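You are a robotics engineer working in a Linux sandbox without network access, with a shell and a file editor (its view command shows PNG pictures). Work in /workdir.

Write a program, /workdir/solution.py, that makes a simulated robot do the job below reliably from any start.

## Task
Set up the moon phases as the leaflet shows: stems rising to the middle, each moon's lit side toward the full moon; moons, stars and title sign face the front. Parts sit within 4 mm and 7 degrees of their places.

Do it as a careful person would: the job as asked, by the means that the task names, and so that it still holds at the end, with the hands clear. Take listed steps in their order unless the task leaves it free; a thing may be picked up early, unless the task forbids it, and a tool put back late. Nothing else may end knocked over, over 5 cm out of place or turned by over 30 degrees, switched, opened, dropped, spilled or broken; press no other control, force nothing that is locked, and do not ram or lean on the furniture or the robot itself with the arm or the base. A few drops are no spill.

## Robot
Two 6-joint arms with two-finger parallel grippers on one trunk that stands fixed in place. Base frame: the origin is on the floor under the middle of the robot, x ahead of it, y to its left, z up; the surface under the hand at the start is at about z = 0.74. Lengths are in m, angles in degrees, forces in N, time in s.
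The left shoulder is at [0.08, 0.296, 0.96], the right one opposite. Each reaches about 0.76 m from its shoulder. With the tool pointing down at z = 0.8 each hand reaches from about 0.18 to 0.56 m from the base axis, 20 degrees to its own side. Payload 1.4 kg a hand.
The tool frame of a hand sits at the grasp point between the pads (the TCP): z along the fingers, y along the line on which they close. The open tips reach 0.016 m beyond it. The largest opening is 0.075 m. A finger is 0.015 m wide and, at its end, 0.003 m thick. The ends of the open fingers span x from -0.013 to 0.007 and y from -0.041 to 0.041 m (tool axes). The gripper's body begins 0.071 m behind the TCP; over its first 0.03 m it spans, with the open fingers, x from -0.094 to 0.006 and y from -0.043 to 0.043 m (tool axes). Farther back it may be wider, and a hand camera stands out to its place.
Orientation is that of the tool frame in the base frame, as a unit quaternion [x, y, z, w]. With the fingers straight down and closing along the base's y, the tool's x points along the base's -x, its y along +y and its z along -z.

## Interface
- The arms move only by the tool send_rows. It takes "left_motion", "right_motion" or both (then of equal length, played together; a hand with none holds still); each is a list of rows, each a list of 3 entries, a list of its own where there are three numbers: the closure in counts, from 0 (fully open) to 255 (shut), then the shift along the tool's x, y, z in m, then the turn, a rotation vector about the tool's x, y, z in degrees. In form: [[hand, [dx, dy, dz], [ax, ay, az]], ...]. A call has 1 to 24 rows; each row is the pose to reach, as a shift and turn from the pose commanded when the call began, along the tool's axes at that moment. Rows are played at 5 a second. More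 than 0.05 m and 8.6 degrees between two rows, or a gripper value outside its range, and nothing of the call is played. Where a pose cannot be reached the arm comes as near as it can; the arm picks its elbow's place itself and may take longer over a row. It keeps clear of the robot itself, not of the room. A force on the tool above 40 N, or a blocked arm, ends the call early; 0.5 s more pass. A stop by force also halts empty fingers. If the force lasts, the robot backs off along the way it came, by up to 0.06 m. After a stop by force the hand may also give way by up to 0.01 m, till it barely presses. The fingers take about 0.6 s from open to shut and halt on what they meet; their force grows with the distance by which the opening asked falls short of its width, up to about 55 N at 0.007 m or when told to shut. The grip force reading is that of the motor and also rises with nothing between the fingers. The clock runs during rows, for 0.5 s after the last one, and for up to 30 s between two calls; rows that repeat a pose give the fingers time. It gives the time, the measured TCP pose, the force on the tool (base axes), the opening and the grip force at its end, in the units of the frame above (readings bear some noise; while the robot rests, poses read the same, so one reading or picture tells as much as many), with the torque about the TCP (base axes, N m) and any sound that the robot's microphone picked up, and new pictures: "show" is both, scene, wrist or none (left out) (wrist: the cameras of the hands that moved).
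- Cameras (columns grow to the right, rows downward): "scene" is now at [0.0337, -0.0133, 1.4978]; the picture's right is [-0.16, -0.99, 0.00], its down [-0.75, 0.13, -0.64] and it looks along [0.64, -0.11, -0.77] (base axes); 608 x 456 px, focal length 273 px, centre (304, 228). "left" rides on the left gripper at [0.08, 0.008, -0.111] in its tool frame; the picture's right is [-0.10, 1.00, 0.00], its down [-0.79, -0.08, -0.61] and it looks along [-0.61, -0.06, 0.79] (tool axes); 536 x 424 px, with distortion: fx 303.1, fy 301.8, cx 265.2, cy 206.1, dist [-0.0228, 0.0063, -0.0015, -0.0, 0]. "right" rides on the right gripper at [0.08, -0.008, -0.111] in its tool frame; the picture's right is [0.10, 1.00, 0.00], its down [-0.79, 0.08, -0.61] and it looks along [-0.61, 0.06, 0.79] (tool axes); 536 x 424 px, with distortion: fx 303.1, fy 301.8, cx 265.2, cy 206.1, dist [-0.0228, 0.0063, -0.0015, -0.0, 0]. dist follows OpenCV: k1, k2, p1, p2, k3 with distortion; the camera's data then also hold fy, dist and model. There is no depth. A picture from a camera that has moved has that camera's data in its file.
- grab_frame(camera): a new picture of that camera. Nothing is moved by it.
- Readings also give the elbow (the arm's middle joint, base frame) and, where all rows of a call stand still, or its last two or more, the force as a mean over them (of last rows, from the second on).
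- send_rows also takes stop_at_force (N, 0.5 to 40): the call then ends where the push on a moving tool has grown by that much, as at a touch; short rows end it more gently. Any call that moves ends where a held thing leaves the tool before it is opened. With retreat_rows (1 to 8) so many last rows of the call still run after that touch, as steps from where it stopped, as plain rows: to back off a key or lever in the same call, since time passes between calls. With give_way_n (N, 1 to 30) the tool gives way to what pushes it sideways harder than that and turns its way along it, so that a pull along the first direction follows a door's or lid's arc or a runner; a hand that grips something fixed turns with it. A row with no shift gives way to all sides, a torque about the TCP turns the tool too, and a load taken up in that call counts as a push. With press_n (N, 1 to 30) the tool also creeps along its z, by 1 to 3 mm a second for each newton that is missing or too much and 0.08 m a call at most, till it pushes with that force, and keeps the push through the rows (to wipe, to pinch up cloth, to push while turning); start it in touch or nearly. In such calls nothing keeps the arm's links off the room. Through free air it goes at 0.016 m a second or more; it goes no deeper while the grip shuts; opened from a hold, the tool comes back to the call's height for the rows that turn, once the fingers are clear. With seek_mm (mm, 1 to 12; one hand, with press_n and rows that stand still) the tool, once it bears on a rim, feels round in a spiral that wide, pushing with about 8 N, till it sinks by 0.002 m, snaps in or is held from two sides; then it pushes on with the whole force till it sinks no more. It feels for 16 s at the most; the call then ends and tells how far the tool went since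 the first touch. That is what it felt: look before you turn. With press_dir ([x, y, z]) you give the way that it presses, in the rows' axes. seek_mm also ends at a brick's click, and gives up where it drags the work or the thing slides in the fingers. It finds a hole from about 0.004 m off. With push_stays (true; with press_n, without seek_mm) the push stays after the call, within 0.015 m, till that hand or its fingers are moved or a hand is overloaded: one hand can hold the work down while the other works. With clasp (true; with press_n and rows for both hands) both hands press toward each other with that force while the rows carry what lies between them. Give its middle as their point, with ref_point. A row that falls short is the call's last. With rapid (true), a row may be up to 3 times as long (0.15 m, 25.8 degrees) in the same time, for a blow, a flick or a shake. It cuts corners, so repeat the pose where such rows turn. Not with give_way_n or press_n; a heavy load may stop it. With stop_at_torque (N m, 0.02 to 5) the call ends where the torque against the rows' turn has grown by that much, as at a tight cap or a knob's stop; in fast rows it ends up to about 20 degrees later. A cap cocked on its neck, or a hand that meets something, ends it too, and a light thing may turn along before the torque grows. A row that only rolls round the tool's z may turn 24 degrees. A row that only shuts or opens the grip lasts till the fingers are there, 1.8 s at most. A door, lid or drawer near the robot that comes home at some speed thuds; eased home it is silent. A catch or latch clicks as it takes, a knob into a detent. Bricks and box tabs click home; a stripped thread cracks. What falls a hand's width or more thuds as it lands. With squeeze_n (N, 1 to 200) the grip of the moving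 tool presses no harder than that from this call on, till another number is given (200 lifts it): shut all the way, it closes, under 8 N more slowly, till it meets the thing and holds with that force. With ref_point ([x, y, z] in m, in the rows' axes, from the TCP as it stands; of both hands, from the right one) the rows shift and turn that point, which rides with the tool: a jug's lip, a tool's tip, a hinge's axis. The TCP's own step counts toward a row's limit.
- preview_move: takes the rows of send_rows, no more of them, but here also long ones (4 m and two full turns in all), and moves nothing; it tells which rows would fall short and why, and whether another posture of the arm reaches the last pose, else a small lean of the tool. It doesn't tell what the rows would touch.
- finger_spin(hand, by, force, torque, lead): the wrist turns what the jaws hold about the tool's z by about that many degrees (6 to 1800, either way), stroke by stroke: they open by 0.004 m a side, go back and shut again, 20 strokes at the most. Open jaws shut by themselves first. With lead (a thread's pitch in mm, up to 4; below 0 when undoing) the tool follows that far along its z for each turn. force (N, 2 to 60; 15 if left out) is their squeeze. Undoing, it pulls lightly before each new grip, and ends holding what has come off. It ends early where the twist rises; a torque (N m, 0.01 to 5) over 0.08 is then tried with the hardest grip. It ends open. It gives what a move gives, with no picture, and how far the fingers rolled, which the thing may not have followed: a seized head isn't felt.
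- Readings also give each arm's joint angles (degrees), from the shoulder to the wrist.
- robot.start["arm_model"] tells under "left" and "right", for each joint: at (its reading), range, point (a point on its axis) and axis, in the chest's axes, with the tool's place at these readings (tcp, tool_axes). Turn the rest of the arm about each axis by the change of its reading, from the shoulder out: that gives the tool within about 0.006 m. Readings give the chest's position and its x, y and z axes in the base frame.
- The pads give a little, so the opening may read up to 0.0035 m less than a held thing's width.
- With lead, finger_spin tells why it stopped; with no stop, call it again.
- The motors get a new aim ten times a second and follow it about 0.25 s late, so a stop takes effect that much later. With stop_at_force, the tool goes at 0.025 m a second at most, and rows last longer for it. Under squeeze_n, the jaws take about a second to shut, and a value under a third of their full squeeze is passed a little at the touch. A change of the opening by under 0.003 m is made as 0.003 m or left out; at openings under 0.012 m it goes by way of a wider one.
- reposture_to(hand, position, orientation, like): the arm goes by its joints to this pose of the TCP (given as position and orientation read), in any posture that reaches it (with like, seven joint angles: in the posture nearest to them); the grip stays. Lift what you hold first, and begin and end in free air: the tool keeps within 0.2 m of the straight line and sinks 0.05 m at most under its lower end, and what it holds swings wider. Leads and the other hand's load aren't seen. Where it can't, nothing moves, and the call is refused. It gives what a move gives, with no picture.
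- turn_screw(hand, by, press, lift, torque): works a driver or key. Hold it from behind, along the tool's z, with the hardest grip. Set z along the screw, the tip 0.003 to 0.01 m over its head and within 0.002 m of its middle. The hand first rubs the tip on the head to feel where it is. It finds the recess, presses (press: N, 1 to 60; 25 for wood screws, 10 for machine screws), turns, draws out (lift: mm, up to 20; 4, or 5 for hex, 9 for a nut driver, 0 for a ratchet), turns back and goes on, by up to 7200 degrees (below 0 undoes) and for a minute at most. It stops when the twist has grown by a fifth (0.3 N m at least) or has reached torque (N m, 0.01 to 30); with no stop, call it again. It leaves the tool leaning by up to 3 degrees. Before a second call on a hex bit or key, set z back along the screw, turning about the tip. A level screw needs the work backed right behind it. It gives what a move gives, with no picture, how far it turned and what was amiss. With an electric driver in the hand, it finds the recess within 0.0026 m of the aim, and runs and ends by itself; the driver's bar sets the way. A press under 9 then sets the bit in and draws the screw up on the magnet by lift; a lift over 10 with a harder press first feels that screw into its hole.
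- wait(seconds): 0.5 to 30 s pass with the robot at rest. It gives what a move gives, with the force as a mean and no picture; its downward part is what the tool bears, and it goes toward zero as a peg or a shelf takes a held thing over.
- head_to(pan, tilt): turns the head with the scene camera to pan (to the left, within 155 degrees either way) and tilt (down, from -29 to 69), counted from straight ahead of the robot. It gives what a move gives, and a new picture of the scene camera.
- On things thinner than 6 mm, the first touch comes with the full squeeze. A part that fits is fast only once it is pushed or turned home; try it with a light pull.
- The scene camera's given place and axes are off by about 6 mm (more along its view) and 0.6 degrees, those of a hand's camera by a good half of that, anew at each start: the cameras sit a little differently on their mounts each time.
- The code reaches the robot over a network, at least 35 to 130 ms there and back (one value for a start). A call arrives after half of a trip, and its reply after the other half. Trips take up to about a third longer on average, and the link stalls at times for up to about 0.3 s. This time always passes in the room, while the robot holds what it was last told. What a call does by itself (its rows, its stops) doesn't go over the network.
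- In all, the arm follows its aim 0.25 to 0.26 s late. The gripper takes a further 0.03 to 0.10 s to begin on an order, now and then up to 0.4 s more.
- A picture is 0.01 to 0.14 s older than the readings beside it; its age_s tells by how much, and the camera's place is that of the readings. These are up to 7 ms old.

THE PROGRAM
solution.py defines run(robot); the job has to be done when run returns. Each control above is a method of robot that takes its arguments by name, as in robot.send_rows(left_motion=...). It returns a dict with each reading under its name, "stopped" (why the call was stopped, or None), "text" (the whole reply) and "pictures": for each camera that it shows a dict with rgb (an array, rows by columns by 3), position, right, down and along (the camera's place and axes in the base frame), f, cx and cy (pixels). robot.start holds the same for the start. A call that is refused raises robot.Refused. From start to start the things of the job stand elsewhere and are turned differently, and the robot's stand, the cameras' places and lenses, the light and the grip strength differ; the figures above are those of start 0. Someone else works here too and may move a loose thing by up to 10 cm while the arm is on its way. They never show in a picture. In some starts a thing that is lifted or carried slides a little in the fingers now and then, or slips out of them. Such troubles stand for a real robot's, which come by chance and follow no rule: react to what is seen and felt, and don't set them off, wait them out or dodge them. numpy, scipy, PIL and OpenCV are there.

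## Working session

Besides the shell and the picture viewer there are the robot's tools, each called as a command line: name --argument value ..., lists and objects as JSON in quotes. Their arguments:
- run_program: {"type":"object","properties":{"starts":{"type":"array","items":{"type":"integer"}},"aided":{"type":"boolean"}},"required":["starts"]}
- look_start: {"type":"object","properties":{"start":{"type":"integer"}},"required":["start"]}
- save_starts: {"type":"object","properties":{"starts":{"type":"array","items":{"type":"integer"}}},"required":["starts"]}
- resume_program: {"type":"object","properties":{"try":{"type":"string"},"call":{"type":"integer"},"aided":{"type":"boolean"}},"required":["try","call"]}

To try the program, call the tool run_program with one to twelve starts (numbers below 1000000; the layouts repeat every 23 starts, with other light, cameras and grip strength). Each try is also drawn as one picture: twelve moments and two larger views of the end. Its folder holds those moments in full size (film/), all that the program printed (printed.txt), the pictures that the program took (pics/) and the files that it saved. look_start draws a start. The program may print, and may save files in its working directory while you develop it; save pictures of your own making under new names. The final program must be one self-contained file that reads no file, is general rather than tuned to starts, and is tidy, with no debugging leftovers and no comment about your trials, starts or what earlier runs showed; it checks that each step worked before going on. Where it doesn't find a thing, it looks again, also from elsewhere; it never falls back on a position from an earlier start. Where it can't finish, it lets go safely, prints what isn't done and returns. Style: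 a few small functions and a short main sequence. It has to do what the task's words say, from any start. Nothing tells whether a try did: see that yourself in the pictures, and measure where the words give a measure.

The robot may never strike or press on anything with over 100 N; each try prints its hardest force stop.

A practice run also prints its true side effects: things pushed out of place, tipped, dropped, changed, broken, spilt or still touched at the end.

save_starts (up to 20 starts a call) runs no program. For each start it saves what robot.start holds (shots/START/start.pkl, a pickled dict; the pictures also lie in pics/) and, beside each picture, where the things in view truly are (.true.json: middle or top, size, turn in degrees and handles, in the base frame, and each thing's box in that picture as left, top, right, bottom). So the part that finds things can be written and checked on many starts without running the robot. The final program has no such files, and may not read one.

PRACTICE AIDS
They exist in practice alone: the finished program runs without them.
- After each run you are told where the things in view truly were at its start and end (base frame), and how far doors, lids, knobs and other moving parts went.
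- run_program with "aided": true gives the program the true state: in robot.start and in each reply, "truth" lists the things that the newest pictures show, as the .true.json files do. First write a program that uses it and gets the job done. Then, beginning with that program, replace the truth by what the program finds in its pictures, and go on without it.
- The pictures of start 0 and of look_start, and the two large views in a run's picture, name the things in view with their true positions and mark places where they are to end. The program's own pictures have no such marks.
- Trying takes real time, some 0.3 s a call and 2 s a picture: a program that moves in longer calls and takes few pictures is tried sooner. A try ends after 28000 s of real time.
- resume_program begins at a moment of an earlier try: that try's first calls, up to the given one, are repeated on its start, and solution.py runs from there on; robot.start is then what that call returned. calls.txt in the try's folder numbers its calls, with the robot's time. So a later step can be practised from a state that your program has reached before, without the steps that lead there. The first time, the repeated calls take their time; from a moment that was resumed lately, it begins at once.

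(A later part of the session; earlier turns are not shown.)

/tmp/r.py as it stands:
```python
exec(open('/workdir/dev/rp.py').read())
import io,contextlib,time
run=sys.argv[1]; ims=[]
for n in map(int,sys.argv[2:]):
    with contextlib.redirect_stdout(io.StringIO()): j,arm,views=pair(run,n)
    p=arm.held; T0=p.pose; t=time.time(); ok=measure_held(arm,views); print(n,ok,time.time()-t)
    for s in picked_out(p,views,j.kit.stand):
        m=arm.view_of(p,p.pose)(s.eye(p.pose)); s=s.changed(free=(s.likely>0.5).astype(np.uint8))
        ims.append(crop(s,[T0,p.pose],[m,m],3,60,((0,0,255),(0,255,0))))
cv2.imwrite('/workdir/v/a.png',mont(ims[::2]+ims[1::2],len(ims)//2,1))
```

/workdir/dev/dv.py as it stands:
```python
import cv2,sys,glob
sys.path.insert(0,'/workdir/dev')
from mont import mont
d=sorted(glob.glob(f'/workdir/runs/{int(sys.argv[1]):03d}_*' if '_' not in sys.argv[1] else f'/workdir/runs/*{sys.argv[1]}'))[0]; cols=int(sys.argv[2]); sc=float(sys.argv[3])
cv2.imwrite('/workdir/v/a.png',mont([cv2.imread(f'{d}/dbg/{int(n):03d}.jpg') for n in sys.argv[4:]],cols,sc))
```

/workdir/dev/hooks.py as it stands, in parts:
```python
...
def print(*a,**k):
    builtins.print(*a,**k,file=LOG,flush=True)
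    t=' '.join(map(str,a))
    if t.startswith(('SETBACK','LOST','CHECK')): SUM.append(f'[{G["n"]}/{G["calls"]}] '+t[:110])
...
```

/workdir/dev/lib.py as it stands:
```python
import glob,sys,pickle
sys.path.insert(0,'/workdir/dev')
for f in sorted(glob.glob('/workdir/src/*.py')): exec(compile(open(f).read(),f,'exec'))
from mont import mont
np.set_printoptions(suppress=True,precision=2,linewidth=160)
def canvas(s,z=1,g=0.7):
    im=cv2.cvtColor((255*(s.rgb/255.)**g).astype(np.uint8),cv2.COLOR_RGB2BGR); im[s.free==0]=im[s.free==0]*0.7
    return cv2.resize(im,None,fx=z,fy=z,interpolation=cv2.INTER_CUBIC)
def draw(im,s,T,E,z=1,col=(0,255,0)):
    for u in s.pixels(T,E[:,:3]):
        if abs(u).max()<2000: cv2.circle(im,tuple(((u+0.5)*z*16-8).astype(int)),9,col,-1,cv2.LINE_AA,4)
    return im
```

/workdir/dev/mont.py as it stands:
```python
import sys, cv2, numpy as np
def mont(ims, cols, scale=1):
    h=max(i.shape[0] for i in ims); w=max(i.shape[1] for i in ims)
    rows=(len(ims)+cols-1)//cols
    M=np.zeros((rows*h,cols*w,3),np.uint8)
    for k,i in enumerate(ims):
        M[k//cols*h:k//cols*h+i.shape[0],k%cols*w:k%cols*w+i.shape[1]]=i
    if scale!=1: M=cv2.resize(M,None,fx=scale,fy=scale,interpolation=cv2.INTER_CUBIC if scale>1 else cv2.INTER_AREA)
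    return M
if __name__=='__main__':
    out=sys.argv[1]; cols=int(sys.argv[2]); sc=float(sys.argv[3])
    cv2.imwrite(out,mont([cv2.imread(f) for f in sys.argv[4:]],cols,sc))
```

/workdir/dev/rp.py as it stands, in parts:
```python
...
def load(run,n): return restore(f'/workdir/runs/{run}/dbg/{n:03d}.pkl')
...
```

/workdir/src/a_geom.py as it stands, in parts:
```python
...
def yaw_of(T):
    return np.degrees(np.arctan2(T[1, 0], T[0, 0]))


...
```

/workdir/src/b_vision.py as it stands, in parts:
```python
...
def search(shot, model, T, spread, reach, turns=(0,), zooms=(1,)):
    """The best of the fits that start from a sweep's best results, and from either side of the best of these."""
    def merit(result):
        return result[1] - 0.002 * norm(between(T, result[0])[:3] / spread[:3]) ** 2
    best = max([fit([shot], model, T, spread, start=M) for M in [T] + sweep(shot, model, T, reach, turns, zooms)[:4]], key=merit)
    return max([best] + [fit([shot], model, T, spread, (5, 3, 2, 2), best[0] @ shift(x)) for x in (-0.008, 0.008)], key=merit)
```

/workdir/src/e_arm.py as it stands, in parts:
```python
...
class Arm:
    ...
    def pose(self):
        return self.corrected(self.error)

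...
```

run_program --starts '[17,6,22,14]' --aided true

```text
start 17: the program ran to its end; ended at 740 s after 439 calls; force stops 0; side effects: moon is still touched; picture: runs/033_start17/film.png
truly, at the start (base frame, m): slate stand middle [0.284, 0.096, 0.753], turned -96.0 degrees; shortest stem middle [0.472, -0.322, 0.769], turned 85.0 degrees; crescent moon middle [0.439, 0.317, 0.783], turned -90.0 degrees; short stem middle [0.541, -0.272, 0.78], turned 85.0 degrees; half moon middle [0.556, 0.393, 0.783], turned 2.0 degrees; tall stem middle [0.597, -0.387, 0.791], turned 85.0 degrees; gibbous moon middle [0.366, 0.399, 0.783], turned 19.0 degrees; tallest stem middle [0.601, -0.332, 0.802], turned 85.0 degrees; full moon middle [0.498, 0.387, 0.783], turned -90.0 degrees; tall stem middle [0.532, -0.382, 0.791], turned 85.0 degrees; gibbous moon middle [0.499, 0.307, 0.783], turned 90.0 degrees; short stem middle [0.606, -0.278, 0.78], turned 85.0 degrees; half moon middle [0.379, 0.306, 0.783], turned 90.0 degrees; shortest stem middle [0.476, -0.267, 0.769], turned 85.0 degrees; crescent moon middle [0.429, 0.384, 0.783], turned 8.0 degrees; star pin middle [0.467, -0.376, 0.772], turned -95.0 degrees
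truly, at the end (base frame, m): slate stand middle [0.312, 0.023, 0.753], turned -90.0 degrees; shortest stem middle [0.321, -0.127, 0.773], turned 90.0 degrees; crescent moon middle [0.438, 0.317, 0.783], turned -90.0 degrees; short stem middle [0.321, -0.077, 0.784], turned 119.0 degrees; half moon middle [0.556, 0.393, 0.783], turned 2.0 degrees; tall stem middle [0.322, 0.073, 0.795], turned 161.0 degrees; gibbous moon middle [0.366, 0.399, 0.783], turned 19.0 degrees; tallest stem middle [0.322, 0.023, 0.806], turned 147.0 degrees; full moon middle [0.322, 0.022, 0.88], turned -90.0 degrees; tall stem middle [0.321, -0.028, 0.795], turned 141.0 degrees; gibbous moon middle [0.291, 0.385, 1.05], turned -159.0 degrees; short stem middle [0.322, 0.123, 0.784], turned 139.0 degrees; half moon middle [0.378, 0.306, 0.783], turned 90.0 degrees; crescent moon middle [0.429, 0.383, 0.783], turned 8.0 degrees; star pin middle [0.467, -0.377, 0.772], turned -95.0 degrees; star pin middle [0.536, -0.327, 0.772], turned -95.0 degrees
[143/399] SETBACK the right arm was stopped: out of reach
[144/414] SETBACK the right arm was stopped: out of reach
[145/429] SETBACK the right arm was stopped: out of reach
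[145/439] LOST giving up
[145/439] LOST giving up

start 6: the program ran to its end; ended at 1731 s after 1147 calls; force stops 0; side effects: none; picture: runs/033_start6/film.png
truly, at the start (base frame, m): slate stand middle [0.514, 0.024, 0.753], turned -99.0 degrees; shortest stem middle [0.428, -0.346, 0.769], turned 100.0 degrees; crescent moon middle [0.43, 0.324, 0.783], turned -93.0 degrees; short stem middle [0.482, -0.28, 0.78], turned 100.0 degrees; half moon middle [0.552, 0.374, 0.783], turned 87.0 degrees; tall stem middle [0.566, -0.377, 0.791], turned 100.0 degrees; gibbous moon middle [0.373, 0.397, 0.783], turned -93.0 degrees; tallest stem middle [0.556, -0.323, 0.802], turned 100.0 degrees; full moon middle [0.493, 0.391, 0.783], turned -93.0 degrees; tall stem middle [0.502, -0.389, 0.791], turned 100.0 degrees; gibbous moon middle [0.489, 0.311, 0.783], turned 87.0 degrees; short stem middle [0.546, -0.269, 0.78], turned 100.0 degrees; half moon middle [0.37, 0.317, 0.783], turned 87.0 degrees; shortest stem middle [0.418, -0.292, 0.769], turned 100.0 degrees; crescent moon middle [0.434, 0.404, 0.783], turned -93.0 degrees; star pin middle [0.438, -0.4, 0.772], turned -80.0 degrees
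truly, at the end (base frame, m): slate stand middle [0.41, 0.012, 0.753], turned -81.0 degrees; shortest stem middle [0.443, -0.135, 0.773], turned 111.0 degrees; crescent moon middle [0.397, 0.159, 0.815], turned -82.0 degrees; short stem middle [0.435, -0.085, 0.784], turned 137.0 degrees; half moon middle [0.435, -0.084, 0.837], turned 99.0 degrees; tall stem middle [0.413, 0.063, 0.795], turned 163.0 degrees; gibbous moon middle [0.412, 0.061, 0.859], turned -79.0 degrees; tallest stem middle [0.42, 0.013, 0.806], turned 139.0 degrees; full moon middle [0.421, 0.013, 0.88], turned -78.0 degrees; tall stem middle [0.428, -0.036, 0.795], turned 117.0 degrees; gibbous moon middle [0.428, -0.035, 0.859], turned 100.0 degrees; short stem middle [0.405, 0.112, 0.784], turned 163.0 degrees; half moon middle [0.405, 0.11, 0.837], turned -80.0 degrees; shortest stem middle [0.397, 0.161, 0.773], turned 150.0 degrees; crescent moon middle [0.443, -0.133, 0.815], turned 99.0 degrees; star pin middle [0.45, -0.179, 0.776], turned 98.0 degrees
[357/937] SETBACK the title sign does not go in
[406/1061] SETBACK the title sign does not go in
[433/1146] CHECK ['gibbous moon 0.9mm yaw 1 tilt 3', 'gibbous moon 1.9mm yaw 2 tilt 3', 'half moon 1.3mm yaw 0 tilt 4', '

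start 22: the program ran to its end; ended at 1642 s after 1099 calls; force stops 0; side effects: none; picture: runs/033_start22/film.png
truly, at the start (base frame, m): slate stand middle [0.508, 0.054, 0.753], turned -84.0 degrees; shortest stem middle [0.404, -0.282, 0.769], turned 99.0 degrees; crescent moon middle [0.526, 0.338, 0.783], turned -82.0 degrees; short stem middle [0.459, -0.217, 0.78], turned 99.0 degrees; tall stem middle [0.541, -0.315, 0.791], turned 99.0 degrees; gibbous moon middle [0.448, 0.391, 0.783], turned 174.0 degrees; tallest stem middle [0.532, -0.261, 0.802], turned 99.0 degrees; tall stem middle [0.477, -0.326, 0.791], turned 99.0 degrees; gibbous moon middle [0.587, 0.336, 0.783], turned 98.0 degrees; short stem middle [0.524, -0.207, 0.78], turned 99.0 degrees; half moon middle [0.468, 0.32, 0.783], turned 98.0 degrees; shortest stem middle [0.395, -0.227, 0.769], turned 99.0 degrees; crescent moon middle [0.515, 0.417, 0.783], turned -82.0 degrees; star pin middle [0.413, -0.336, 0.772], turned -81.0 degrees; star pin middle [0.468, -0.271, 0.772], turned -81.0 degrees; title sign middle [0.349, 0.028, 0.76], turned -87.0 degrees
truly, at the end (base frame, m): slate stand middle [0.43, 0.059, 0.753], turned -71.0 degrees; shortest stem middle [0.487, -0.08, 0.773], turned 108.0 degrees; crescent moon middle [0.487, -0.078, 0.815], turned 107.0 degrees; half moon middle [0.407, 0.155, 0.837], turned -71.0 degrees; tall stem middle [0.423, 0.109, 0.795], turned 156.0 degrees; gibbous moon middle [0.423, 0.109, 0.858], turned -70.0 degrees; tallest stem middle [0.439, 0.062, 0.806], turned 148.0 degrees; full moon middle [0.439, 0.062, 0.88], turned -72.0 degrees; tall stem middle [0.455, 0.014, 0.795], turned 178.0 degrees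; gibbous moon middle [0.455, 0.015, 0.858], turned 108.0 degrees; short stem middle [0.407, 0.156, 0.784], turned 74.0 degrees; half moon middle [0.471, -0.031, 0.837], turned 110.0 degrees; shortest stem middle [0.391, 0.203, 0.773], turned 104.0 degrees; crescent moon middle [0.392, 0.201, 0.815], turned -73.0 degrees; star pin middle [0.502, -0.123, 0.776], turned 106.0 degrees; star pin middle [0.377, 0.247, 0.776], turned 109.0 degrees
[379/1029] SETBACK the title sign does not go in
[404/1098] CHECK ['half moon 1.6mm yaw 1 tilt 4', 'half moon 1.8mm yaw 0 tilt 4', 'crescent moon 2.0mm yaw -2 tilt 4', 'c

start 14: the program ran to its end; ended at 835 s after 566 calls; force stops 0; side effects: none; picture: runs/033_start14/film.png
truly, at the start (base frame, m): slate stand middle [0.512, 0.048, 0.753], turned -76.0 degrees; shortest stem middle [0.338, -0.289, 0.769], turned 96.0 degrees; crescent moon middle [0.467, 0.341, 0.783], turned 70.0 degrees; short stem middle [0.396, -0.227, 0.78], turned 96.0 degrees; half moon middle [0.559, 0.458, 0.783], turned 114.0 degrees; tall stem middle [0.473, -0.329, 0.791], turned 96.0 degrees; gibbous moon middle [0.388, 0.399, 0.783], turned -66.0 degrees; tallest stem middle [0.467, -0.275, 0.802], turned 96.0 degrees; full moon middle [0.498, 0.448, 0.783], turned -66.0 degrees; tall stem middle [0.409, -0.337, 0.791], turned 96.0 degrees; gibbous moon middle [0.534, 0.39, 0.783], turned 149.0 degrees; short stem middle [0.461, -0.22, 0.78], turned 96.0 degrees; half moon middle [0.402, 0.333, 0.783], turned 138.0 degrees; shortest stem middle [0.332, -0.235, 0.769], turned 96.0 degrees; crescent moon middle [0.439, 0.433, 0.783], turned -66.0 degrees; star pin middle [0.344, -0.344, 0.772], turned -84.0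 degrees
truly, at the end (base frame, m): slate stand middle [0.41, 0.021, 0.753], turned -64.0 degrees; shortest stem middle [0.486, -0.109, 0.773], turned 120.0 degrees; crescent moon middle [0.467, 0.341, 0.783], turned 70.0 degrees; short stem middle [0.464, -0.064, 0.784], turned 105.0 degrees; half moon middle [0.559, 0.458, 0.783], turned 114.0 degrees; tall stem middle [0.397, 0.07, 0.795], turned 147.0 degrees; gibbous moon middle [0.388, 0.399, 0.783], turned -66.0 degrees; tallest stem middle [0.419, 0.025, 0.806], turned 146.0 degrees; full moon middle [0.498, 0.448, 0.783], turned -66.0 degrees; tall stem middle [0.442, -0.02, 0.795], turned 147.0 degrees; gibbous moon middle [0.534, 0.39, 0.783], turned 149.0 degrees; short stem middle [0.375, 0.115, 0.784], turned 146.0 degrees; half moon middle [0.402, 0.333, 0.783], turned 138.0 degrees; crescent moon middle [0.439, 0.433, 0.783], turned -66.0 degrees; star pin middle [0.344, -0.344, 0.772], turned -84.0 degrees; star pin middle [0.402, -0.282, 0.772], turned -84.0 degrees
[176/559] SETBACK the moon rack is not where it was
[176/566] LOST the left arm was stopped: out of reach
```

```bash
cd /workdir; for s in 17 6 22 14; do echo == $s; grep -E "TEXT|SETBACK|CHECK|tight" runs/033_start$s/dbg/log.txt | cut -c1-330; done; python - <<'E'
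import re,glob,numpy as np
np.set_printoptions(precision=1,suppress=True)
D={}
for f in glob.glob('/workdir/runs/033*/dbg/log.txt'):
    for l in open(f):
        m=re.search(r'TRUE (.*) \[(.*)\] tilt (\S+) vs (\S+)',l)
        if m: D.setdefault(m[1].split()[-1],[]).append([*map(float,m[2].split()),float(m[3])-float(m[4])])
for k,v in D.items():
    v=np.array(v); v=v[np.abs(v[:,:3]).max(1)<25]; print(k,len(v),np.median(v,0),v.std(0),np.abs(v).max(0))
E
```

```text
== 17
   tight way left -0.004 clear 0.020 at 1.0 arms 0.072 fix in park
   tight way left -0.004 clear 0.027 at 1.4 arms 0.050 fix in watch
   tight way left -0.004 clear 0.013 at 1.2 arms 0.066 fix in watch
   tight way left -0.002 clear 0.013 at 1.0 arms 0.090 fix in park
   tight way left -0.007 clear 0.010 at 1.2 arms 0.061 fix in watch
TEXT 399 right hand out of reach, approached as far as the arm can: row 3 (row 3: the arm would meet the robot's body; short by 0.033 m and 6.0 degrees)
SETBACK the right arm was stopped: out of reach
TEXT 404 right hand out of reach, approached as far as the arm can: row 1 (row 1: the arm would meet the robot's body; short by 0.011 m and 0.0 degrees)
   tight way right -0.006 clear 0.023 at 1.7 arms 0.066 hand in watch
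TEXT 414 right hand out of reach, approached as far as the arm can: row 5 (row 5: the arm would meet the robot's body; short by 0.011 m and 2.0 degrees)
SETBACK the right arm was stopped: out of reach
TEXT 419 right hand out of reach, approached as far as the arm can: row 1 (row 1: the arm would meet the robot's body; short by 0.012 m and 0.0 degrees)
   tight way right -0.007 clear 0.023 at 1.7 arms 0.065 hand in watch
TEXT 429 right hand out of reach, approached as far as the arm can: row 5 (row 5: the arm would meet the robot's body; short by 0.012 m and 2.0 degrees)
SETBACK the right arm was stopped: out of reach
TEXT 434 right hand out of reach, approached as far as the arm can: row 1 (row 1: the arm would meet the robot's body; short by 0.01 m and 0.0 degrees)
== 6
SETBACK the title sign does not go in
SETBACK the title sign does not go in
CHECK ['gibbous moon 0.9mm yaw 1 tilt 3', 'gibbous moon 1.9mm yaw 2 tilt 3', 'half moon 1.3mm yaw 0 tilt 4', 'half moon 2.5mm yaw 1 tilt 3', 'crescent moon 1.6mm yaw 0 tilt 4', 'crescent moon 2.8mm yaw -1 tilt 4', 'star 389.9mm yaw -1 tilt 0', 'title sign unseen']
== 22
   tight way left -0.018 clear 0.017 at 1.9 arms 0.017 hand in watch
SETBACK the title sign does not go in
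CHECK ['half moon 1.6mm yaw 1 tilt 4', 'half moon 1.8mm yaw 0 tilt 4', 'crescent moon 2.0mm yaw -2 tilt 4', 'crescent moon 3.4mm yaw -2 tilt 5', 'star 390.5mm yaw -3 tilt 0', 'title sign unseen']
== 14
SETBACK the moon rack is not where it was
TEXT 565 right hand out of reach, approached as far as the arm can: row 3 (row 3: joint 4 at its end (1 is at the shoulder); short by 0.011 m and 0.0 degrees)
TEXT 566 left hand out of reach, approached as far as the arm can: row 11 (row 11: joint 4 at its end (1 is at the shoulder); short by 0.019 m and 0.0 degrees)
stem 155 [ 0.  -0.2 -0.8  0.7] [0.7 1.3 2.3 3.1] [ 1.9  4.9 13.   9.9]
moon 62 [ 0.  -0.6 -0.6  0.5] [0.8 0.9 0.5 0.8] [2.3 4.  2.  2.6]
star 9 [-0.6 -0.9 -0.6  0.2] [1.1 1.1 0.5 0.8] [1.8 3.9 1.  2.2]
sign 5 [ 0.2 -0.5 -0.8 -0.2] [0.4 0.8 0.4 0.6] [0.8 1.  0.9 1.3]
```

```bash
cd /workdir; grep -B3 -A1 -E "TRUE.*stem" runs/033_start*/dbg/log.txt | python -c "
import sys,re
B=sys.stdin.read().split('--\n')
for b in B:
    m=re.search(r'TRUE (.*) \[(.*)\] tilt (\S+) vs (\S+)',b)
    v=[float(x) for x in m[2].split()]
    if max(map(abs,v))>3.2 or abs(float(m[3])-float(m[4]))>4:
        L=[re.sub(r'\s+',' ',l.split('log.txt')[1][1:]) for l in b.strip().split('\n')]
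        print(b[9:16],L[1].split(']')[0],L[1].split('hand')[1].split(']')[0], L[2].split('held')[1],L[3][5:],L[4].split()[2])
" | cut -c1-170 | head -40; grep -A200 '^title sign' runs/033_start6/dbg/log.txt | grep -E "ends|place|title sign [lr]|hand" | head -40 | cut -c1-130; tail -8 runs/033_start14/dbg/log.txt | cut -c1-130
```

```text
start14  [94  [0.83 0.89 0.83  [ 3.7 0. -1. 0.1 -7.8 -0. ]  50 mm stem [-0.4 2.4 -0.5] tilt 1 vs 7.9 align
start14  [96  [0.53 0.63 0.82  [ 0.4 0.1 -0.9 -0. 0. 0. ]  50 mm stem [-0.5 3.1 -2. ] tilt 9 vs 0.1 align
start14  [98  [0.49 0.73 0.82  [ 0.2 0.2 -0. -0.2 -0.5 0. ]  50 mm stem [ 0.3 3.8 -1.5] tilt 9 vs 0.6 align
start14  [100  [0.46 0.57 0.84  [ 1. -0.2 -1.3 0.1 0.3 -0. ]  50 mm stem [-0.4 4.9 -2.6] tilt 9 vs 0.4 align
start14  [102  [0.42 0.68 0.82  [-0.6 0.2 1. -0.2 -1.2 0.1]  50 mm stem [-0. 3.6 -2.2] tilt 9 vs 1.0 align
start14  [104  [0.46 0.73 0.83  [ 0.1 -0.1 -0.2 0.1 -0. -0. ]  50 mm stem [ 0.3 3.9 -2.2] tilt 10 vs 0.1 align
start14  [106  [0.67 0.63 0.8   [-0.6 -0.6 1.2 0.3 0.2 -0.1]  50 mm stem [-0.7 2.7 -1.4] tilt 11 vs 1.1 align
start14  [108  [0.74 0.63 0.8   [-0.2 0.4 0.4 -0.3 0.4 0.1]  50 mm stem [-0.4 3.3 -0.8] tilt 10 vs 0.2 align
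start14  [129  [0.75 0.61 0.75  [-6.4 0.3 -5.5 -0.1 4.1 0.1]  50 mm stem [-0.1 -0.6 -7.3] tilt 5 vs 7.2 align
start14  [131  [0.77 0.85 0.78  [-0.8 -0.2 -0.4 0.1 -0.4 -0.1]  50 mm stem [-0.1 -0.3 -9.9] tilt 4 vs 1.4 align
start14  [133  [0.62 0.85 0.77  [ 8.9 -0. 4.6 0.1 -11.6 -0. ]  50 mm stem [ 1.7 3.4 -1.1] tilt 4 vs 13.1 align
start14  [135  [0.48 0.76 0.81  [-0. 0.2 0.8 -0. -0.4 0.1]  50 mm stem [ 1.4 2.4 -1.3] tilt 10 vs 0.4 align
start14  [137  [0.57 0.69 0.82  [-0.3 0.1 0.4 -0. -0.3 0. ]  50 mm stem [ 1.5 2. -0.9] tilt 11 vs 1.1 align
start14  [139  [0.86 0.8 0.8   [-1.7 -0.1 0.8 0.1 3.7 -0.1]  50 mm stem [ 1.3 1.2 -0.8] tilt 11 vs 5.0 align
start14  [141  [0.6 0.79 0.77  [ 0.1 -0.1 0. -0. 0.6 0. ]  50 mm stem [ 1.1 0.4 -1. ] tilt 5 vs 0.5 align
start14  [143  [0.83 0.94 0.8   [-0.2 -0. 0. 0.1 0.1 -0. ]  50 mm stem [ 1.1 0.8 -0.5] tilt 6 vs 0.1 align
start14  [145  [0.76 0.65 0.75  [-4.4 0.2 -4.5 -0.1 1.9 0.1]  50 mm stem [ 1.6 1. -3.5] tilt 6 vs 2.9 align
start14  [147  [0.78 0.65 0.76  [-0.4 -0.2 -0.2 0.1 -0.3 -0.1]  50 mm stem [ 0.1 -1.8 -7.7] tilt 3 vs 0.2 align
start14  [149  [0.88 0.74 0.76  [ 0.7 -0.1 0.7 0.1 0.4 -0. ]  50 mm stem [ 0.2 -0.7 -6.6] tilt 2 vs 0.4 align
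start14  [151  [0.83 0.56 0.77  [ 0.2 0.1 -0.3 -0.2 0.4 0.1]  50 mm stem [-0.2 -0.6 -6.7] tilt 3 vs 0.6 align
start14  [153  [0.58 0.76 0.75  [-6.7 0. -3.8 0. 10.3 -0. ]  50 mm stem [-1. -0.9 -8.2] tilt 4 vs 11.7 align
start14  [155  [0.72 0.82 0.77  [ 10.5 -0.2 9.2 0.1 -17.2 -0. ]  50 mm stem [ 1.7 2.9 -0.6] tilt 9 vs 17.4 align
start14  [157  [0.57 0.86 0.8   [-0.6 0. -0.2 -0.1 0.6 0. ]  50 mm stem [ 0.6 1.8 -1.7] tilt 8 vs 1.4 align
start14  [159  [0.57 0.74 0.78  [ 0. 0.2 0. -0.2 0.3 0.1]  50 mm stem [ 1.7 1.9 -2.2] tilt 8 vs 0.7 align
start14  [161  [0.39 0.78 0.77  [-1.9 -0.1 -0.5 0.2 -1.3 -0.1]  50 mm stem [ 0.8 0.9 -0.2] tilt 9 vs 0.4 align
start14  [163  [0.58 0.87 0.8   [ 1.4 -0.1 1. 0. 1.9 -0. ]  50 mm stem [ 1.9 0.8 -1.9] tilt 9 vs 2.4 align
start14  [165  [0.74 0.88 0.79  [-0. 0. -0.1 -0.1 0.3 0. ]  50 mm stem [ 1.8 1.4 -1.9] tilt 7 vs 0.4 align
start14  [167  [0.31 0.85 0.77  [-0.5 -0.2 0.8 0.1 -0.3 -0.1]  50 mm stem [1.2 0.4 0.1] tilt 8 vs 1.4 align
start14  [169  [0.48 0.94 0.79  [-0.6 0.1 0.5 -0.1 2.3 0. ]  50 mm stem [ 1.2 -0.4 -0.6] tilt 6 vs 1.5 align
start22  [60  [0.76 0.56 0.82  [ -6.2 -0. -13.9 0.1 0.2 -0.1]  94 mm stem [ 0.6 -0.5 -9.5] tilt 3 vs 1.8 align
start22  [62  [0.78 0.65 0.83  [ 0.4 0. 2. 0.1 0. -0. ]  94 mm stem [ 0.5 -0.9 -13. ] tilt 1 vs 0.2 align
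start22  [64  [0.61 0.75 0.8   [10.4 -0.3 9.2 -0. -4.3 0. ]  94 mm stem [-1.6 3.4 -0.7] tilt 1 vs 4.2 align
start22  [66  [0.75 0.68 0.86  [-0.6 -0.1 1.3 -0.1 0.5 0. ]  94 mm stem [-1.5 2.1 1. ] tilt 5 vs 0.4 align
start22  [68  [0.74 0.73 0.87  [-0.1 -0. -0.7 0.1 0.1 -0. ]  94 mm stem [-1.3 2.7 -0.1] tilt 5 vs 0.6 align
start22  [72  [0.78 0.45 0.88  [-9.1 0.1 -6.5 0.1 6.2 -0. ]  94 mm stem [ 0.1 -1.4 -9. ] tilt 4 vs 5.7 align
start22  [74  [0.67 0.75 0.85  [-0. 0.2 2.2 -0.3 -0.8 0.1]  94 mm stem [ 1. -0.7 -7.7] tilt 1 vs 1.1 align
start22  [76  [0.9 0.7 0.84  [ 0. 0. 0.5 0. 0.1 -0. ]  94 mm stem [ 1. -0.8 -7.6] tilt 1 vs 0.8 align
start22  [78  [0.62 0.74 0.85  [ 0.6 0. 1. 0. -0.1 -0. ]  94 mm stem [ 1.2 -1.1 -6.9] tilt 0 vs 0.1 align
start22  [80  [0.64 0.79 0.85  [ 0.8 -0. -1.3 0.1 -0.8 -0.1]  94 mm stem [ 0.6 -0.5 -7.5] tilt 0 vs 0.8 align
start22  [82  [0.5 0.67 0.84  [ 0.1 0.1 0.5 0.1 0. -0. ]  94 mm stem [ 0.8 -0.9 -6.9] tilt 0 vs 0.8 seated
title sign left 0.004 tilt 0 [0.02 0.   0.03] 0 0.8951486855883726
  [306] l in hand [ 0.2 -0.2  0.1  0.1 -0.9 -0.3]
   place 0 0.5150756022501919
  [309] l hand [0.8  0.66 0.66] 118.0 [-0.  0.  0. -0. -0.  0.]
  [311] l hand [0.74 0.71 0.71] 113.0 [-0.   0.   0.   0.1 -0.  -0. ]
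  [313] l hand [0.74 0.75 0.71] 110.0 [-0.   0.  -0.1 -0.   0.  -0. ]
  [315] l hand [0.59 0.83 0.7 ] 77.0 [-0.   0.1 -0.1 -0.1 -0.1 -0. ]
   ends [-53.73   0.2    7.73  46.16   1.28   3.38]
  [317] l hand [0.79 0.8  0.7 ] 114.0 [ 0.   0.1  0.1 -0.2 -0.1  0.1]
  [319] l hand [0.78 0.8  0.7 ] 109.0 [-0.   0.   0.2 -0.   0.   0.1]
  [321] l hand [0.58 0.81 0.73] 80.0 [ 0.  -0.  -0.2 -0.  -0.  -0. ]
   ends [-52.34   0.05   7.65  47.58   1.7    4.13]
  [323] l hand [0.69 0.82 0.69] 148.0 [-0.  0.  0. -0. -0.  0.]
  [325] l hand [0.74 0.66 0.71] 148.0 [-0.   0.  -0.1 -0.1 -0.1 -0. ]
  [327] l hand [0.71 0.72 0.73] 147.0 [-0.   0.   0.1 -0.1 -0.   0.1]
  [329] l hand [0.7  0.86 0.72] 91.0 [ 0. -0. -0.  0.  0.  0.]
   ends [-54.54  -0.09  11.4   45.15   2.1    3.91]
  [331] l hand [0.7  0.82 0.72] 147.0 [-0.   0.  -0.  -0.1 -0.1  0. ]
  [333] l hand [0.7  0.73 0.73] 142.0 [-0.  -0.   0.6  0.1  0.1  0.2]
  [335] l hand [0.69 0.81 0.72] 147.0 [-0.   0.   0.3 -0.1 -0.1  0.1]
  [337] l hand [0.71 0.85 0.75] 91.0 [-0.  0.  0. -0.  0.  0.]
   ends [-54.16  -0.12  11.69  45.48   2.26   3.45]
  [339] l hand [0.61 0.89 0.73] 137.0 [ 0.  -0.  -0.1 -0.  -0.  -0. ]
  [341] l hand [0.69 0.68 0.75] 116.0 [-0.   0.1  0.1 -0.1 -0.   0. ]
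  [343] l hand [0.77 0.81 0.75] 119.0 [-0.1  0.1  0.  -0.2 -0.1  0. ]
  [345] l hand [0.67 0.9  0.75] 81.0 [ 0.  -0.  -0.1 -0.  -0.  -0. ]
   ends [-51.52   0.38   7.06  48.42   1.67   3.9 ]
  [347] l hand [0.82 0.91 0.74] 114.0 [-0.   0.  -0.1 -0.  -0.  -0. ]
  [349] l hand [0.78 0.64 0.75] 119.0 [-0.   0.   0.1 -0.  -0.   0. ]
  [351] l hand [0.62 0.85 0.74] 86.0 [-0.   0.1 -0.1 -0.2 -0.1 -0. ]
   ends [-51.54   0.33   7.42  48.42   1.73   4.79]
  [353] l hand [0.74 0.82 0.73] 144.0 [ 0. -0. -0.  0.  0. -0.]
  [355] l hand [0.62 0.79 0.73] 146.0 [-0.   0.1  0.1 -0.1 -0.1  0. ]
  [357] l hand [0.7  0.85 0.75] 91.0 [-0.  0.  0.  0.  0. -0.]
   ends [-53.7   -0.23   8.78  46.11   1.87   3.02]
   place 0 0.372685756232603
  [360] l hand [0.84 0.76 0.67] 142.0 [ 0.  -0.  -0.1 -0.   0.   0. ]
  [362] l hand [0.64 0.72 0.72] 142.0 [-0.  0.  0. -0. -0.  0.]
  [364] l hand [0.71 0.79 0.73] 144.0 [-0.   0.  -0.  -0.1 -0.1  0. ]
  [366] l hand [0.44 0.85 0.74] 87.0 [-0.  0. -0. -0. -0.  0.]
  [175] r stand q 0.80 [-0.  -0.  -0.4  0.1 -0.1 -0. ]
  [175] l stands [-0.   0.  -0.8 -0.  -0.2 60. ]
full moon left 0.044 tilt 20 [-0.   -0.    0.04] 0 1.664388669877196
  [176] l moon rack q 0.27 [0. 0. 0. 0. 0. 0.]
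SETBACK the moon rack is not where it was
TEXT 565 right hand out of reach, approached as far as the arm can: row 3 (row 3: joint 4 at its end (1 is at the shoulder); short
TEXT 566 left hand out of reach, approached as far as the arm can: row 11 (row 11: joint 4 at its end (1 is at the shoulder); shor
LOST the left arm was stopped: out of reach
```

```bash
cd /workdir; sed -i 's/^run=sys.argv\[1\]; ims=\[\]/ims=[]/; s/^for n in map(int,sys.argv\[2:\]):/for a in sys.argv[1:]:\n    run,n=a.split(":"); n=int(n)/' /tmp/r.py; cp /tmp/r.py dev/rh.py; python dev/rh.py 033_start14:94 033_start14:129 033_start22:60 033_start22:64 033_start22:72
```

```text
  [0] r hand [0.83 0.89 0.83] 30.0 [ 0.  -0.  -0.1  0.   0.   0. ]
  [0] r held [ 3.7  0.  -1.   0.1 -7.8 -0. ]
94 True 0.45336365699768066
  [0] l hand [0.75 0.61 0.75] 28.0 [-0.  0.  0.  0. -0.  0.]
  [0] l held [-6.4  0.3 -5.5 -0.1  4.1  0.1]
129 True 0.4597513675689697
  [0] r hand [0.76 0.56 0.82] 58.0 [-0.3 -0.1 -0.3 -0.1  0.3  0.1]
  [0] r held [ -6.2  -0.  -13.9   0.1   0.2  -0.1]
60 True 0.5767087936401367
  [0] r hand [0.61 0.75 0.8 ] 50.0 [ 0.  -0.   0.1 -0.  -0.  -0. ]
  [0] r held [10.4 -0.3  9.2 -0.  -4.3  0. ]
64 True 0.5164203643798828
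  [0] r hand [0.78 0.45 0.88] 58.0 [-0. -0. -0.  0.  0.  0.]
  [0] r held [-9.1  0.1 -6.5  0.1  6.2 -0. ]
72 True 0.5241281986236572
```

View /workdir/v/a.png

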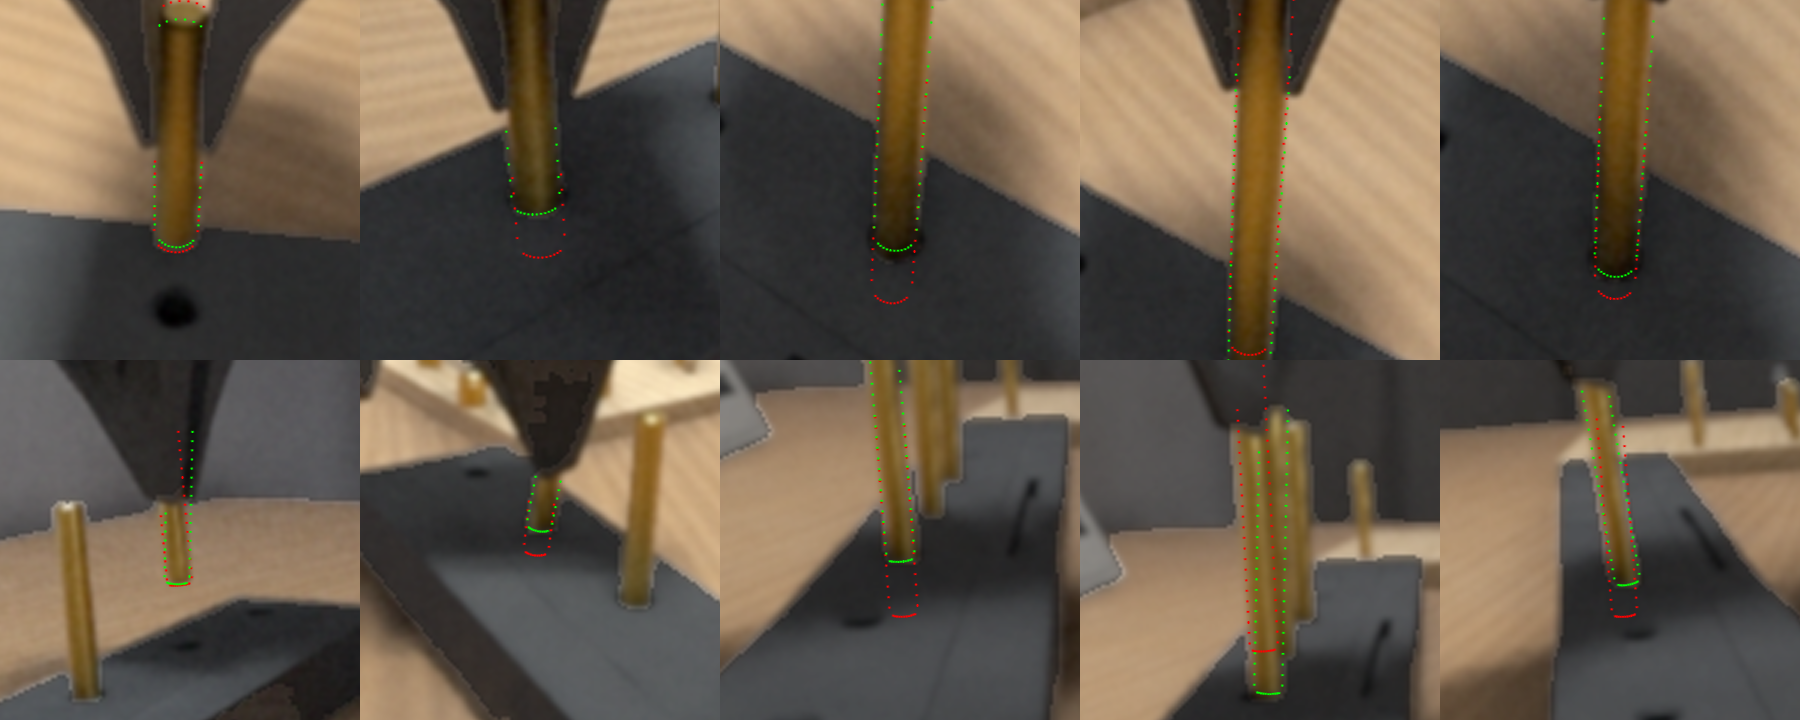

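```bash
cd /workdir; sed -n '/\[52\] . stand/,/\[60\] . align/p' runs/033_start22/dbg/log.txt | grep -v "stand q" | cut -c1-110; echo; sed -n '/\[121\] . stand/,/\[129\] . align/p' runs/033_start14/dbg/log.txt | grep -v "stand q" | cut -c1-110
```

```text
  [52] r hand [0.75 0.81 0.86] 59.0 [-0. -0. -0. -0.  0.  0.]
  [52] r held [-0.1 -0.  -0.   0.1  0.  -0. ]
      TRUE 94 mm stem [-0.   0.4 -1.6] tilt 3 vs 1.3
  [52] r align [-1.2  0.6  0.7  0.1  1.3 -0.2]
  [54] r hand [0.51 0.77 0.85] 59.0 [-0.  0. -0.  0. -0.  0.]
  [54] r held [ 1.2  0.   1.4  0.  -1.3  0. ]
      TRUE 94 mm stem [-0.4  0.2  0.2] tilt 2 vs 1.2
  [54] r align [ 1.5 -0.7 -1.2 -0.1 -1.2 -0.2]
  [56] r hand [0.48 0.78 0.85] 60.0 [-0.1 -0.  -0.  -0.   0.1  0. ]
  [56] r held [-1.2 -0.1 -0.3 -0.1  1.1  0. ]
      TRUE 94 mm stem [-0.2 -0.4 -0.1] tilt 3 vs 0.8
  [56] r align [-0.2 -0.1  2.1  0.   0.8 -0. ]
  [56] r sink 0.0000 [-0.2 -0.1  5.1  0.   0.8 -0. ]
  [56] r sink -0.0009 [-1.1  0.5  1.7  0.2  1.1  0.2]
  [56] r sink 0.0015 [-0.2  0.6  1.6  0.3  0.9  0.3]
  [56] r sink 0.0004 [ 0.3 -0.2 -2.   0.3  0.9  0.3]
  [56] r sink 0.0003 [ 0.6  0.1 -4.6  0.3  0.9  0.3]
  [56] r sink 0.0002 [ 0.3  0.4 -8.7  0.3  0.9  0.3]
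  [56] r sink 0.0013 [  0.4   0.  -11.6   0.3   0.9   0.3]
  [56] r sink 0.0015 [  0.4   0.3 -15.4   0.3   0.9   0.4]
  [56] r sink 0.0050 [  0.6   0.2 -15.8   0.2   0.8   0.3]
  [56] r sink 0.0083 [  0.4   0.1 -16.6   0.2   0.8   0.3]
  [58] r hand [0.72 0.77 0.84] 36.0 [-0. -0.  0. -0.  0.  0.]
  [58] r held [-1.8  0.   0.9 -0.3 -0.3  0.1]
      TRUE 94 mm stem [ 0.9 -1.7  0.3] tilt 3 vs 0.6
  [58] r seated [  3.2   0.6 -16.3   0.6   0.3   0.3]
  [60] r hand [0.76 0.56 0.82] 58.0 [-0.3 -0.1 -0.3 -0.1  0.3  0.1]
  [60] r held [ -6.2  -0.  -13.9   0.1   0.2  -0.1]
      TRUE 94 mm stem [ 0.6 -0.5 -9.5] tilt 3 vs 1.8
  [60] r align [ 1.6  0.2 -3.5  0.5  1.7 -0.2]
```

```bash
cd /workdir; grep -A400 '^title sign' runs/033_start6/dbg/log.txt | grep -E "ends|slot |TRUE" | sed -n '1,14p;44,52p' | cut -c1-100; grep -A900 '^title sign' runs/033_start6/dbg/log.txt | grep -E "ends|slot " | tail -5;  for r in runs/02[89]*/dbg/log.txt runs/033_start22/dbg/log.txt; do echo $r $(grep -c ends $r) $(grep ends $r | tail -1); done;  grep -E "ends" runs/033_start22/dbg/log.txt; python dev/dv.py 033_start14 1 0.9 176
```

```text
  [313] l slot [-4.1  1.1 -1.9 12.4  3.7 -0.2]
  [313] l slot [-3.   0.1 -1.7 13.8  3.  -0.1]
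  [313] l slot [-3.1 -0.7 -0.8 13.2  4.9  0.3]
  [313] l slot [-2.6 -0.1 -2.9 13.9  2.3  0.4]
   ends [-53.73   0.2    7.73  46.16   1.28   3.38]
  [319] l slot [-3.3  1.2 -2.  12.4  3.2 -0.2]
  [319] l slot [-2.6 -0.2 -1.8 14.1  3.  -0.2]
  [319] l slot [-1.6 -1.  -0.4 13.4  4.7  0.1]
  [319] l slot [-1.1 -0.6 -3.2 14.1  1.7  0.5]
   ends [-52.34   0.05   7.65  47.58   1.7    4.13]
  [327] l slot [-3.7  0.9 -1.7 12.1  3.4 -0.1]
  [327] l slot [-2.6 -0.3 -1.7 13.6  3.2  0.2]
  [327] l slot [-2.4 -1.  -0.2 13.2  5.1  0.2]
  [327] l slot [-1.9 -0.5 -2.9 13.8  2.   0.5]
  [370] l slot [-2.9 -0.3 -2.1 13.3  2.8  0.4]
  [370] l slot [-2.3 -1.1 -0.5 13.1  4.9  0.5]
  [370] l slot [-2.1 -0.4 -3.2 13.4  2.   0.7]
   ends [-53.54   0.3    7.98  46.34   1.66   3.29]
  [376] l slot [-3.6  0.9 -2.6 11.6  3.1 -0.3]
  [376] l slot [-2.7 -0.3 -2.2 13.5  2.9  0.2]
  [376] l slot [-2.4 -1.2 -1.  13.2  4.7  0.4]
  [376] l slot [-1.6 -0.7 -3.1 13.8  1.6  0.6]
   ends [-53.29   0.08   9.02  46.65   1.     5.63]
  [427] l slot [-3.2  0.9  2.7 12.1  3.1 -0.5]
  [427] l slot [-2.5 -0.5  2.6 13.8  3.1  0.1]
  [427] l slot [ 1.3 -1.8  0.7 13.6  4.5  0.1]
  [427] l slot [ 1.8 -0.2 -3.8 13.6  1.1  0.1]
   ends [-49.03   0.37   5.3   50.95   0.8    3.35]
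runs/028_start1/dbg/log.txt 2 ends [-49.54 0.39 5.71 50.43 0.68 3.1 ]
runs/028_start11/dbg/log.txt 5 ends [-52.3 -0.58 5.28 47.63 0.42 1.69]
runs/028_start14/dbg/log.txt 0
runs/028_start15/dbg/log.txt 1 ends [-51.78 0.69 4.63 48.18 2.47 2.41]
runs/028_start4/dbg/log.txt 0
runs/028_start6/dbg/log.txt 0
runs/029_start12/dbg/log.txt 1 ends [-50.59 0.39 4.43 49.38 1.96 2.53]
runs/029_start14/dbg/log.txt 0
runs/029_start17/dbg/log.txt 0
runs/029_start22/dbg/log.txt 0
runs/029_start4/dbg/log.txt 0
runs/029_start6/dbg/log.txt 0
runs/033_start22/dbg/log.txt 10 ends [-49.48 -0.13 5.95 50.51 0.48 5.2 ]
   ends [-55.19  -0.5   10.32  44.63   0.96   4.41]
   ends [-55.05  -0.51  10.52  44.75   1.17   4.37]
   ends [-53.44  -0.37  10.33  46.28   1.55   3.05]
   ends [-52.3   -0.86  11.1   47.53   0.85   5.39]
   ends [-49.75  -0.1    6.55  50.23   0.6    4.68]
   ends [-50.55  -0.36   8.15  49.41   0.4    5.53]
   ends [-53.15  -0.4    8.88  46.72   1.02   3.85]
   ends [-52.98  -0.55  10.97  46.77   1.17   4.15]
   ends [-52.02  -0.64  10.2   47.8    0.99   4.47]
   ends [-49.48  -0.13   5.95  50.51   0.48   5.2 ]
```

View /workdir/v/a.png

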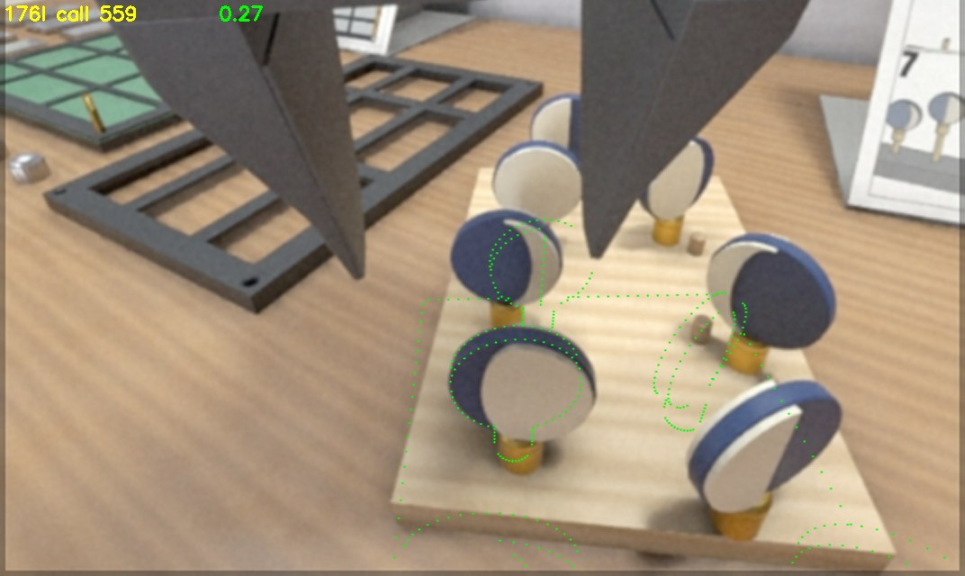

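```bash
cd /workdir; cat > /tmp/m.py <<'E'
exec(open('/workdir/dev/rp.py').read())
for n in (1,5,7,8,13,17,18,20,25,175):
    j=load('033_start14',n); print(n,j.last[1],*[(b.pose[:2,3].round(3),round(yaw_of(b.pose))) for b in j.kit.boards], j.head_error*1000)
E
python /tmp/m.py; ls runs/033_start14/pics | grep scene; grep -n "head_to" runs/033_start14/calls.txt | cut -c1-100
```

```text
1 5 (array([0.51, 0.04]), -76) (array([ 0.41, -0.3 ]), -84) (array([0.49, 0.39]), -67) (array([0.36, 0.02]), -128) [0. 0. 0.]
5 11 (array([0.52, 0.04]), -76) (array([ 0.41, -0.29]), -84) (array([0.49, 0.4 ]), -67) (array([0.36, 0.03]), -128) [3.1  8.75 0.  ]
7 15 (array([0.52, 0.04]), -76) (array([ 0.41, -0.29]), -84) (array([0.49, 0.4 ]), -67) (array([0.36, 0.03]), -128) [3.1  8.75 0.  ]
8 21 (array([0.52, 0.04]), -76) (array([ 0.41, -0.29]), -84) (array([0.49, 0.4 ]), -67) (array([0.36, 0.03]), -128) [3.1  8.75 0.  ]
13 43 (array([0.45, 0.03]), -75) (array([ 0.41, -0.29]), -84) (array([0.49, 0.4 ]), -67) (array([0.36, 0.03]), -128) [3.1  8.75 0.  ]
17 52 (array([0.45, 0.03]), -75) (array([ 0.41, -0.29]), -84) (array([0.49, 0.4 ]), -67) (array([0.36, 0.03]), -128) [3.1  8.75 0.  ]
18 55 (array([0.45, 0.03]), -75) (array([ 0.41, -0.29]), -84) (array([0.49, 0.4 ]), -67) (array([0.36, 0.03]), -128) [3.1  8.75 0.  ]
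20 58 (array([0.45, 0.03]), -75) (array([ 0.41, -0.29]), -84) (array([0.49, 0.4 ]), -67) (array([0.36, 0.03]), -128) [3.1  8.75 0.  ]
25 83 (array([0.45, 0.03]), -75) (array([ 0.41, -0.29]), -84) (array([0.49, 0.4 ]), -67) (array([0.36, 0.03]), -128) [3.1  8.75 0.  ]
175 556 (array([0.45, 0.03]), -75) (array([ 0.41, -0.29]), -84) (array([0.49, 0.4 ]), -67) (array([0.36, 0.03]), -128) [3.1  8.75 0.  ]
000_scene.json
000_scene.png
003_scene.json
003_scene.png
021_scene.json
021_scene.png
047_scene.json
047_scene.png
3:3 5.6 s head_to
18:18 30.7 s head_to
39:39 62.4 s head_to
```

```bash
cd /workdir; cat > /tmp/m.py <<'E'
exec(open('/workdir/dev/rp.py').read())
for n in list(range(20,176,8)):
    j=load('033_start14',n); print(n,j.last[1],*[np.r_[y.error[:6],y.error[6:]*1000].round(0) for y in j.arms])
E
python /tmp/m.py; grep -E "stand q" runs/033_start14/dbg/log.txt | awk -F'[][]' '{split($4,a," "); if (a[1]^2+a[2]^2+a[3]^2>64) print}'; grep -E "^[0-9]+ mm" runs/033_start14/dbg/log.txt | cut -c1-50
```

```text
20 58 [-0. -1.  2.  1. -1.  3. 19. -4.  2.] [-1.  0. -0. -2.  0.  4. -9. -1.  1.]
28 88 [-0. -1.  3.  0. -1.  3. 20. -7. -1.] [ -1.   0.  -0.  -2.   1.   4. -11.  -0.   2.]
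36 106 [-0. -1.  3.  0. -1.  3. 20. -6. -2.] [ -1.   1.  -1.  -2.   0.   4. -13.   1.   3.]
44 128 [-0. -1.  3.  0. -1.  3. 19. -9. -0.] [ -0.   1.  -0.  -3.   0.   4. -11.  -3.   5.]
52 153 [ 0. -1.  1.  1. -1.  3. 15. -6.  4.] [ -1.   1.  -1.  -3.   1.   4. -13.  -3.   3.]
60 170 [ 0. -1.  1.  1. -1.  3. 15. -6.  3.] [ -1.   1.  -1.  -3.   0.   3. -13.  -2.   3.]
68 194 [-0. -0.  1.  1. -1.  3. 12. -5.  1.] [ -1.   1.  -1.  -3.   0.   3. -13.  -1.   3.]
76 211 [-0. -0.  1.  1. -1.  3. 12. -5.  1.] [ -0.   0.  -0.  -3.   0.   4. -12.  -4.   3.]
84 234 [-0. -1.  1.  1. -1.  3. 13. -4. -0.] [ -0.   1.   0.  -3.   1.   4. -11.  -2.   4.]
92 253 [-0. -1.  1.  1. -1.  3. 13. -4. -0.] [ -1.   1.  -1.  -3.  -0.   3. -13.  -1.   3.]
100 280 [-0. -0.  1.  1. -1.  4. 12. -5. -2.] [ -1.   1.  -1.  -3.   0.   4. -13.  -1.   3.]
108 305 [-0. -1.  1.  1. -1.  4. 14. -8. -2.] [ -1.   0.  -1.  -3.   0.   4. -14.  -2.   2.]
116 334 [-0. -1.  1.  1. -1.  4. 14. -7. -3.] [ -1.   0.  -1.  -3.   0.   4. -13.  -2.   2.]
124 356 [ 0. -1.  1.  1. -1.  4. 11. -7. -2.] [ -1.   0.  -1.  -3.   0.   4. -13.  -2.   2.]
132 391 [-1. -0.  0.  1.  1.  5. 30.  8. -1.] [ -2.   1.  -1.  -3.   2.   5. -14.  12.   3.]
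140 431 [-1. -0.  1.  1. -0.  6. 34. 12.  6.] [ -2.   1.  -1.  -3.   2.   5. -12.  15.   3.]
148 463 [-3. -0.  0.  1.  1.  7. 58. 27. -3.] [ -4.   1.  -1.  -3.   3.   7. -13.  31.   2.]
156 498 [-5.  1.  0. -0.  2.  7. 72. 47. -0.] [ -5.   1.  -0.  -5.   3.   8. -13.  41.   5.]
164 520 [-7.  1. -0. -0.  0.  6. 84. 55.  1.] [ -5.   1.  -1.  -5.   3.   9. -11.  46.   4.]
172 551 [-8.  1. -0. -0.  1.  7. 92. 61. -0.] [ -7.   1.  -1.  -4.   4.   8. -17.  57.  -1.]
  [123] l stand q 0.83 [ 3.6 -2.1  7.6  0.6 -1.2 -0.3]
  [128] l stand q 0.75 [14.6  3.3 -3.6  1.7 -0.2  2.7]
  [129] r stand q 0.79 [ 9.4  7.4 -1.4  1.9  0.4  2.1]
  [144] l stand q 0.75 [ 8.5  2.6 -5.1  1.  -0.6  1.6]
  [145] r stand q 0.79 [ 5.2  5.6 -2.8  1.6  0.3  1. ]
  [146] l stand q 0.76 [11.5  2.3  4.9  0.7  0.6  1.5]
  [152] l stand q 0.75 [ 6.1  3.2 -7.3  1.  -1.   1.4]
  [153] r stand q 0.88 [ 0.6  8.1 -2.5  1.5 -0.4  1.2]
  [154] l stand q 0.77 [ 4.1  1.   7.3  0.8  0.8 -0.3]
116 mm stem right 0.008 tilt 20 [-0.    0.    0.08
94 mm stem right 0.008 tilt 15 [-0.    0.    0.06]
94 mm stem right 0.008 tilt 25 [-0.    0.    0.07]
72 mm stem right 0.008 tilt 15 [-0.    0.    0.05]
72 mm stem right 0.008 tilt 30 [-0.    0.    0.07]
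50 mm stem right 0.008 tilt 15 [-0.    0.    0.04]
50 mm stem left 0.008 tilt 35 [-0.    0.    0.04] 
```

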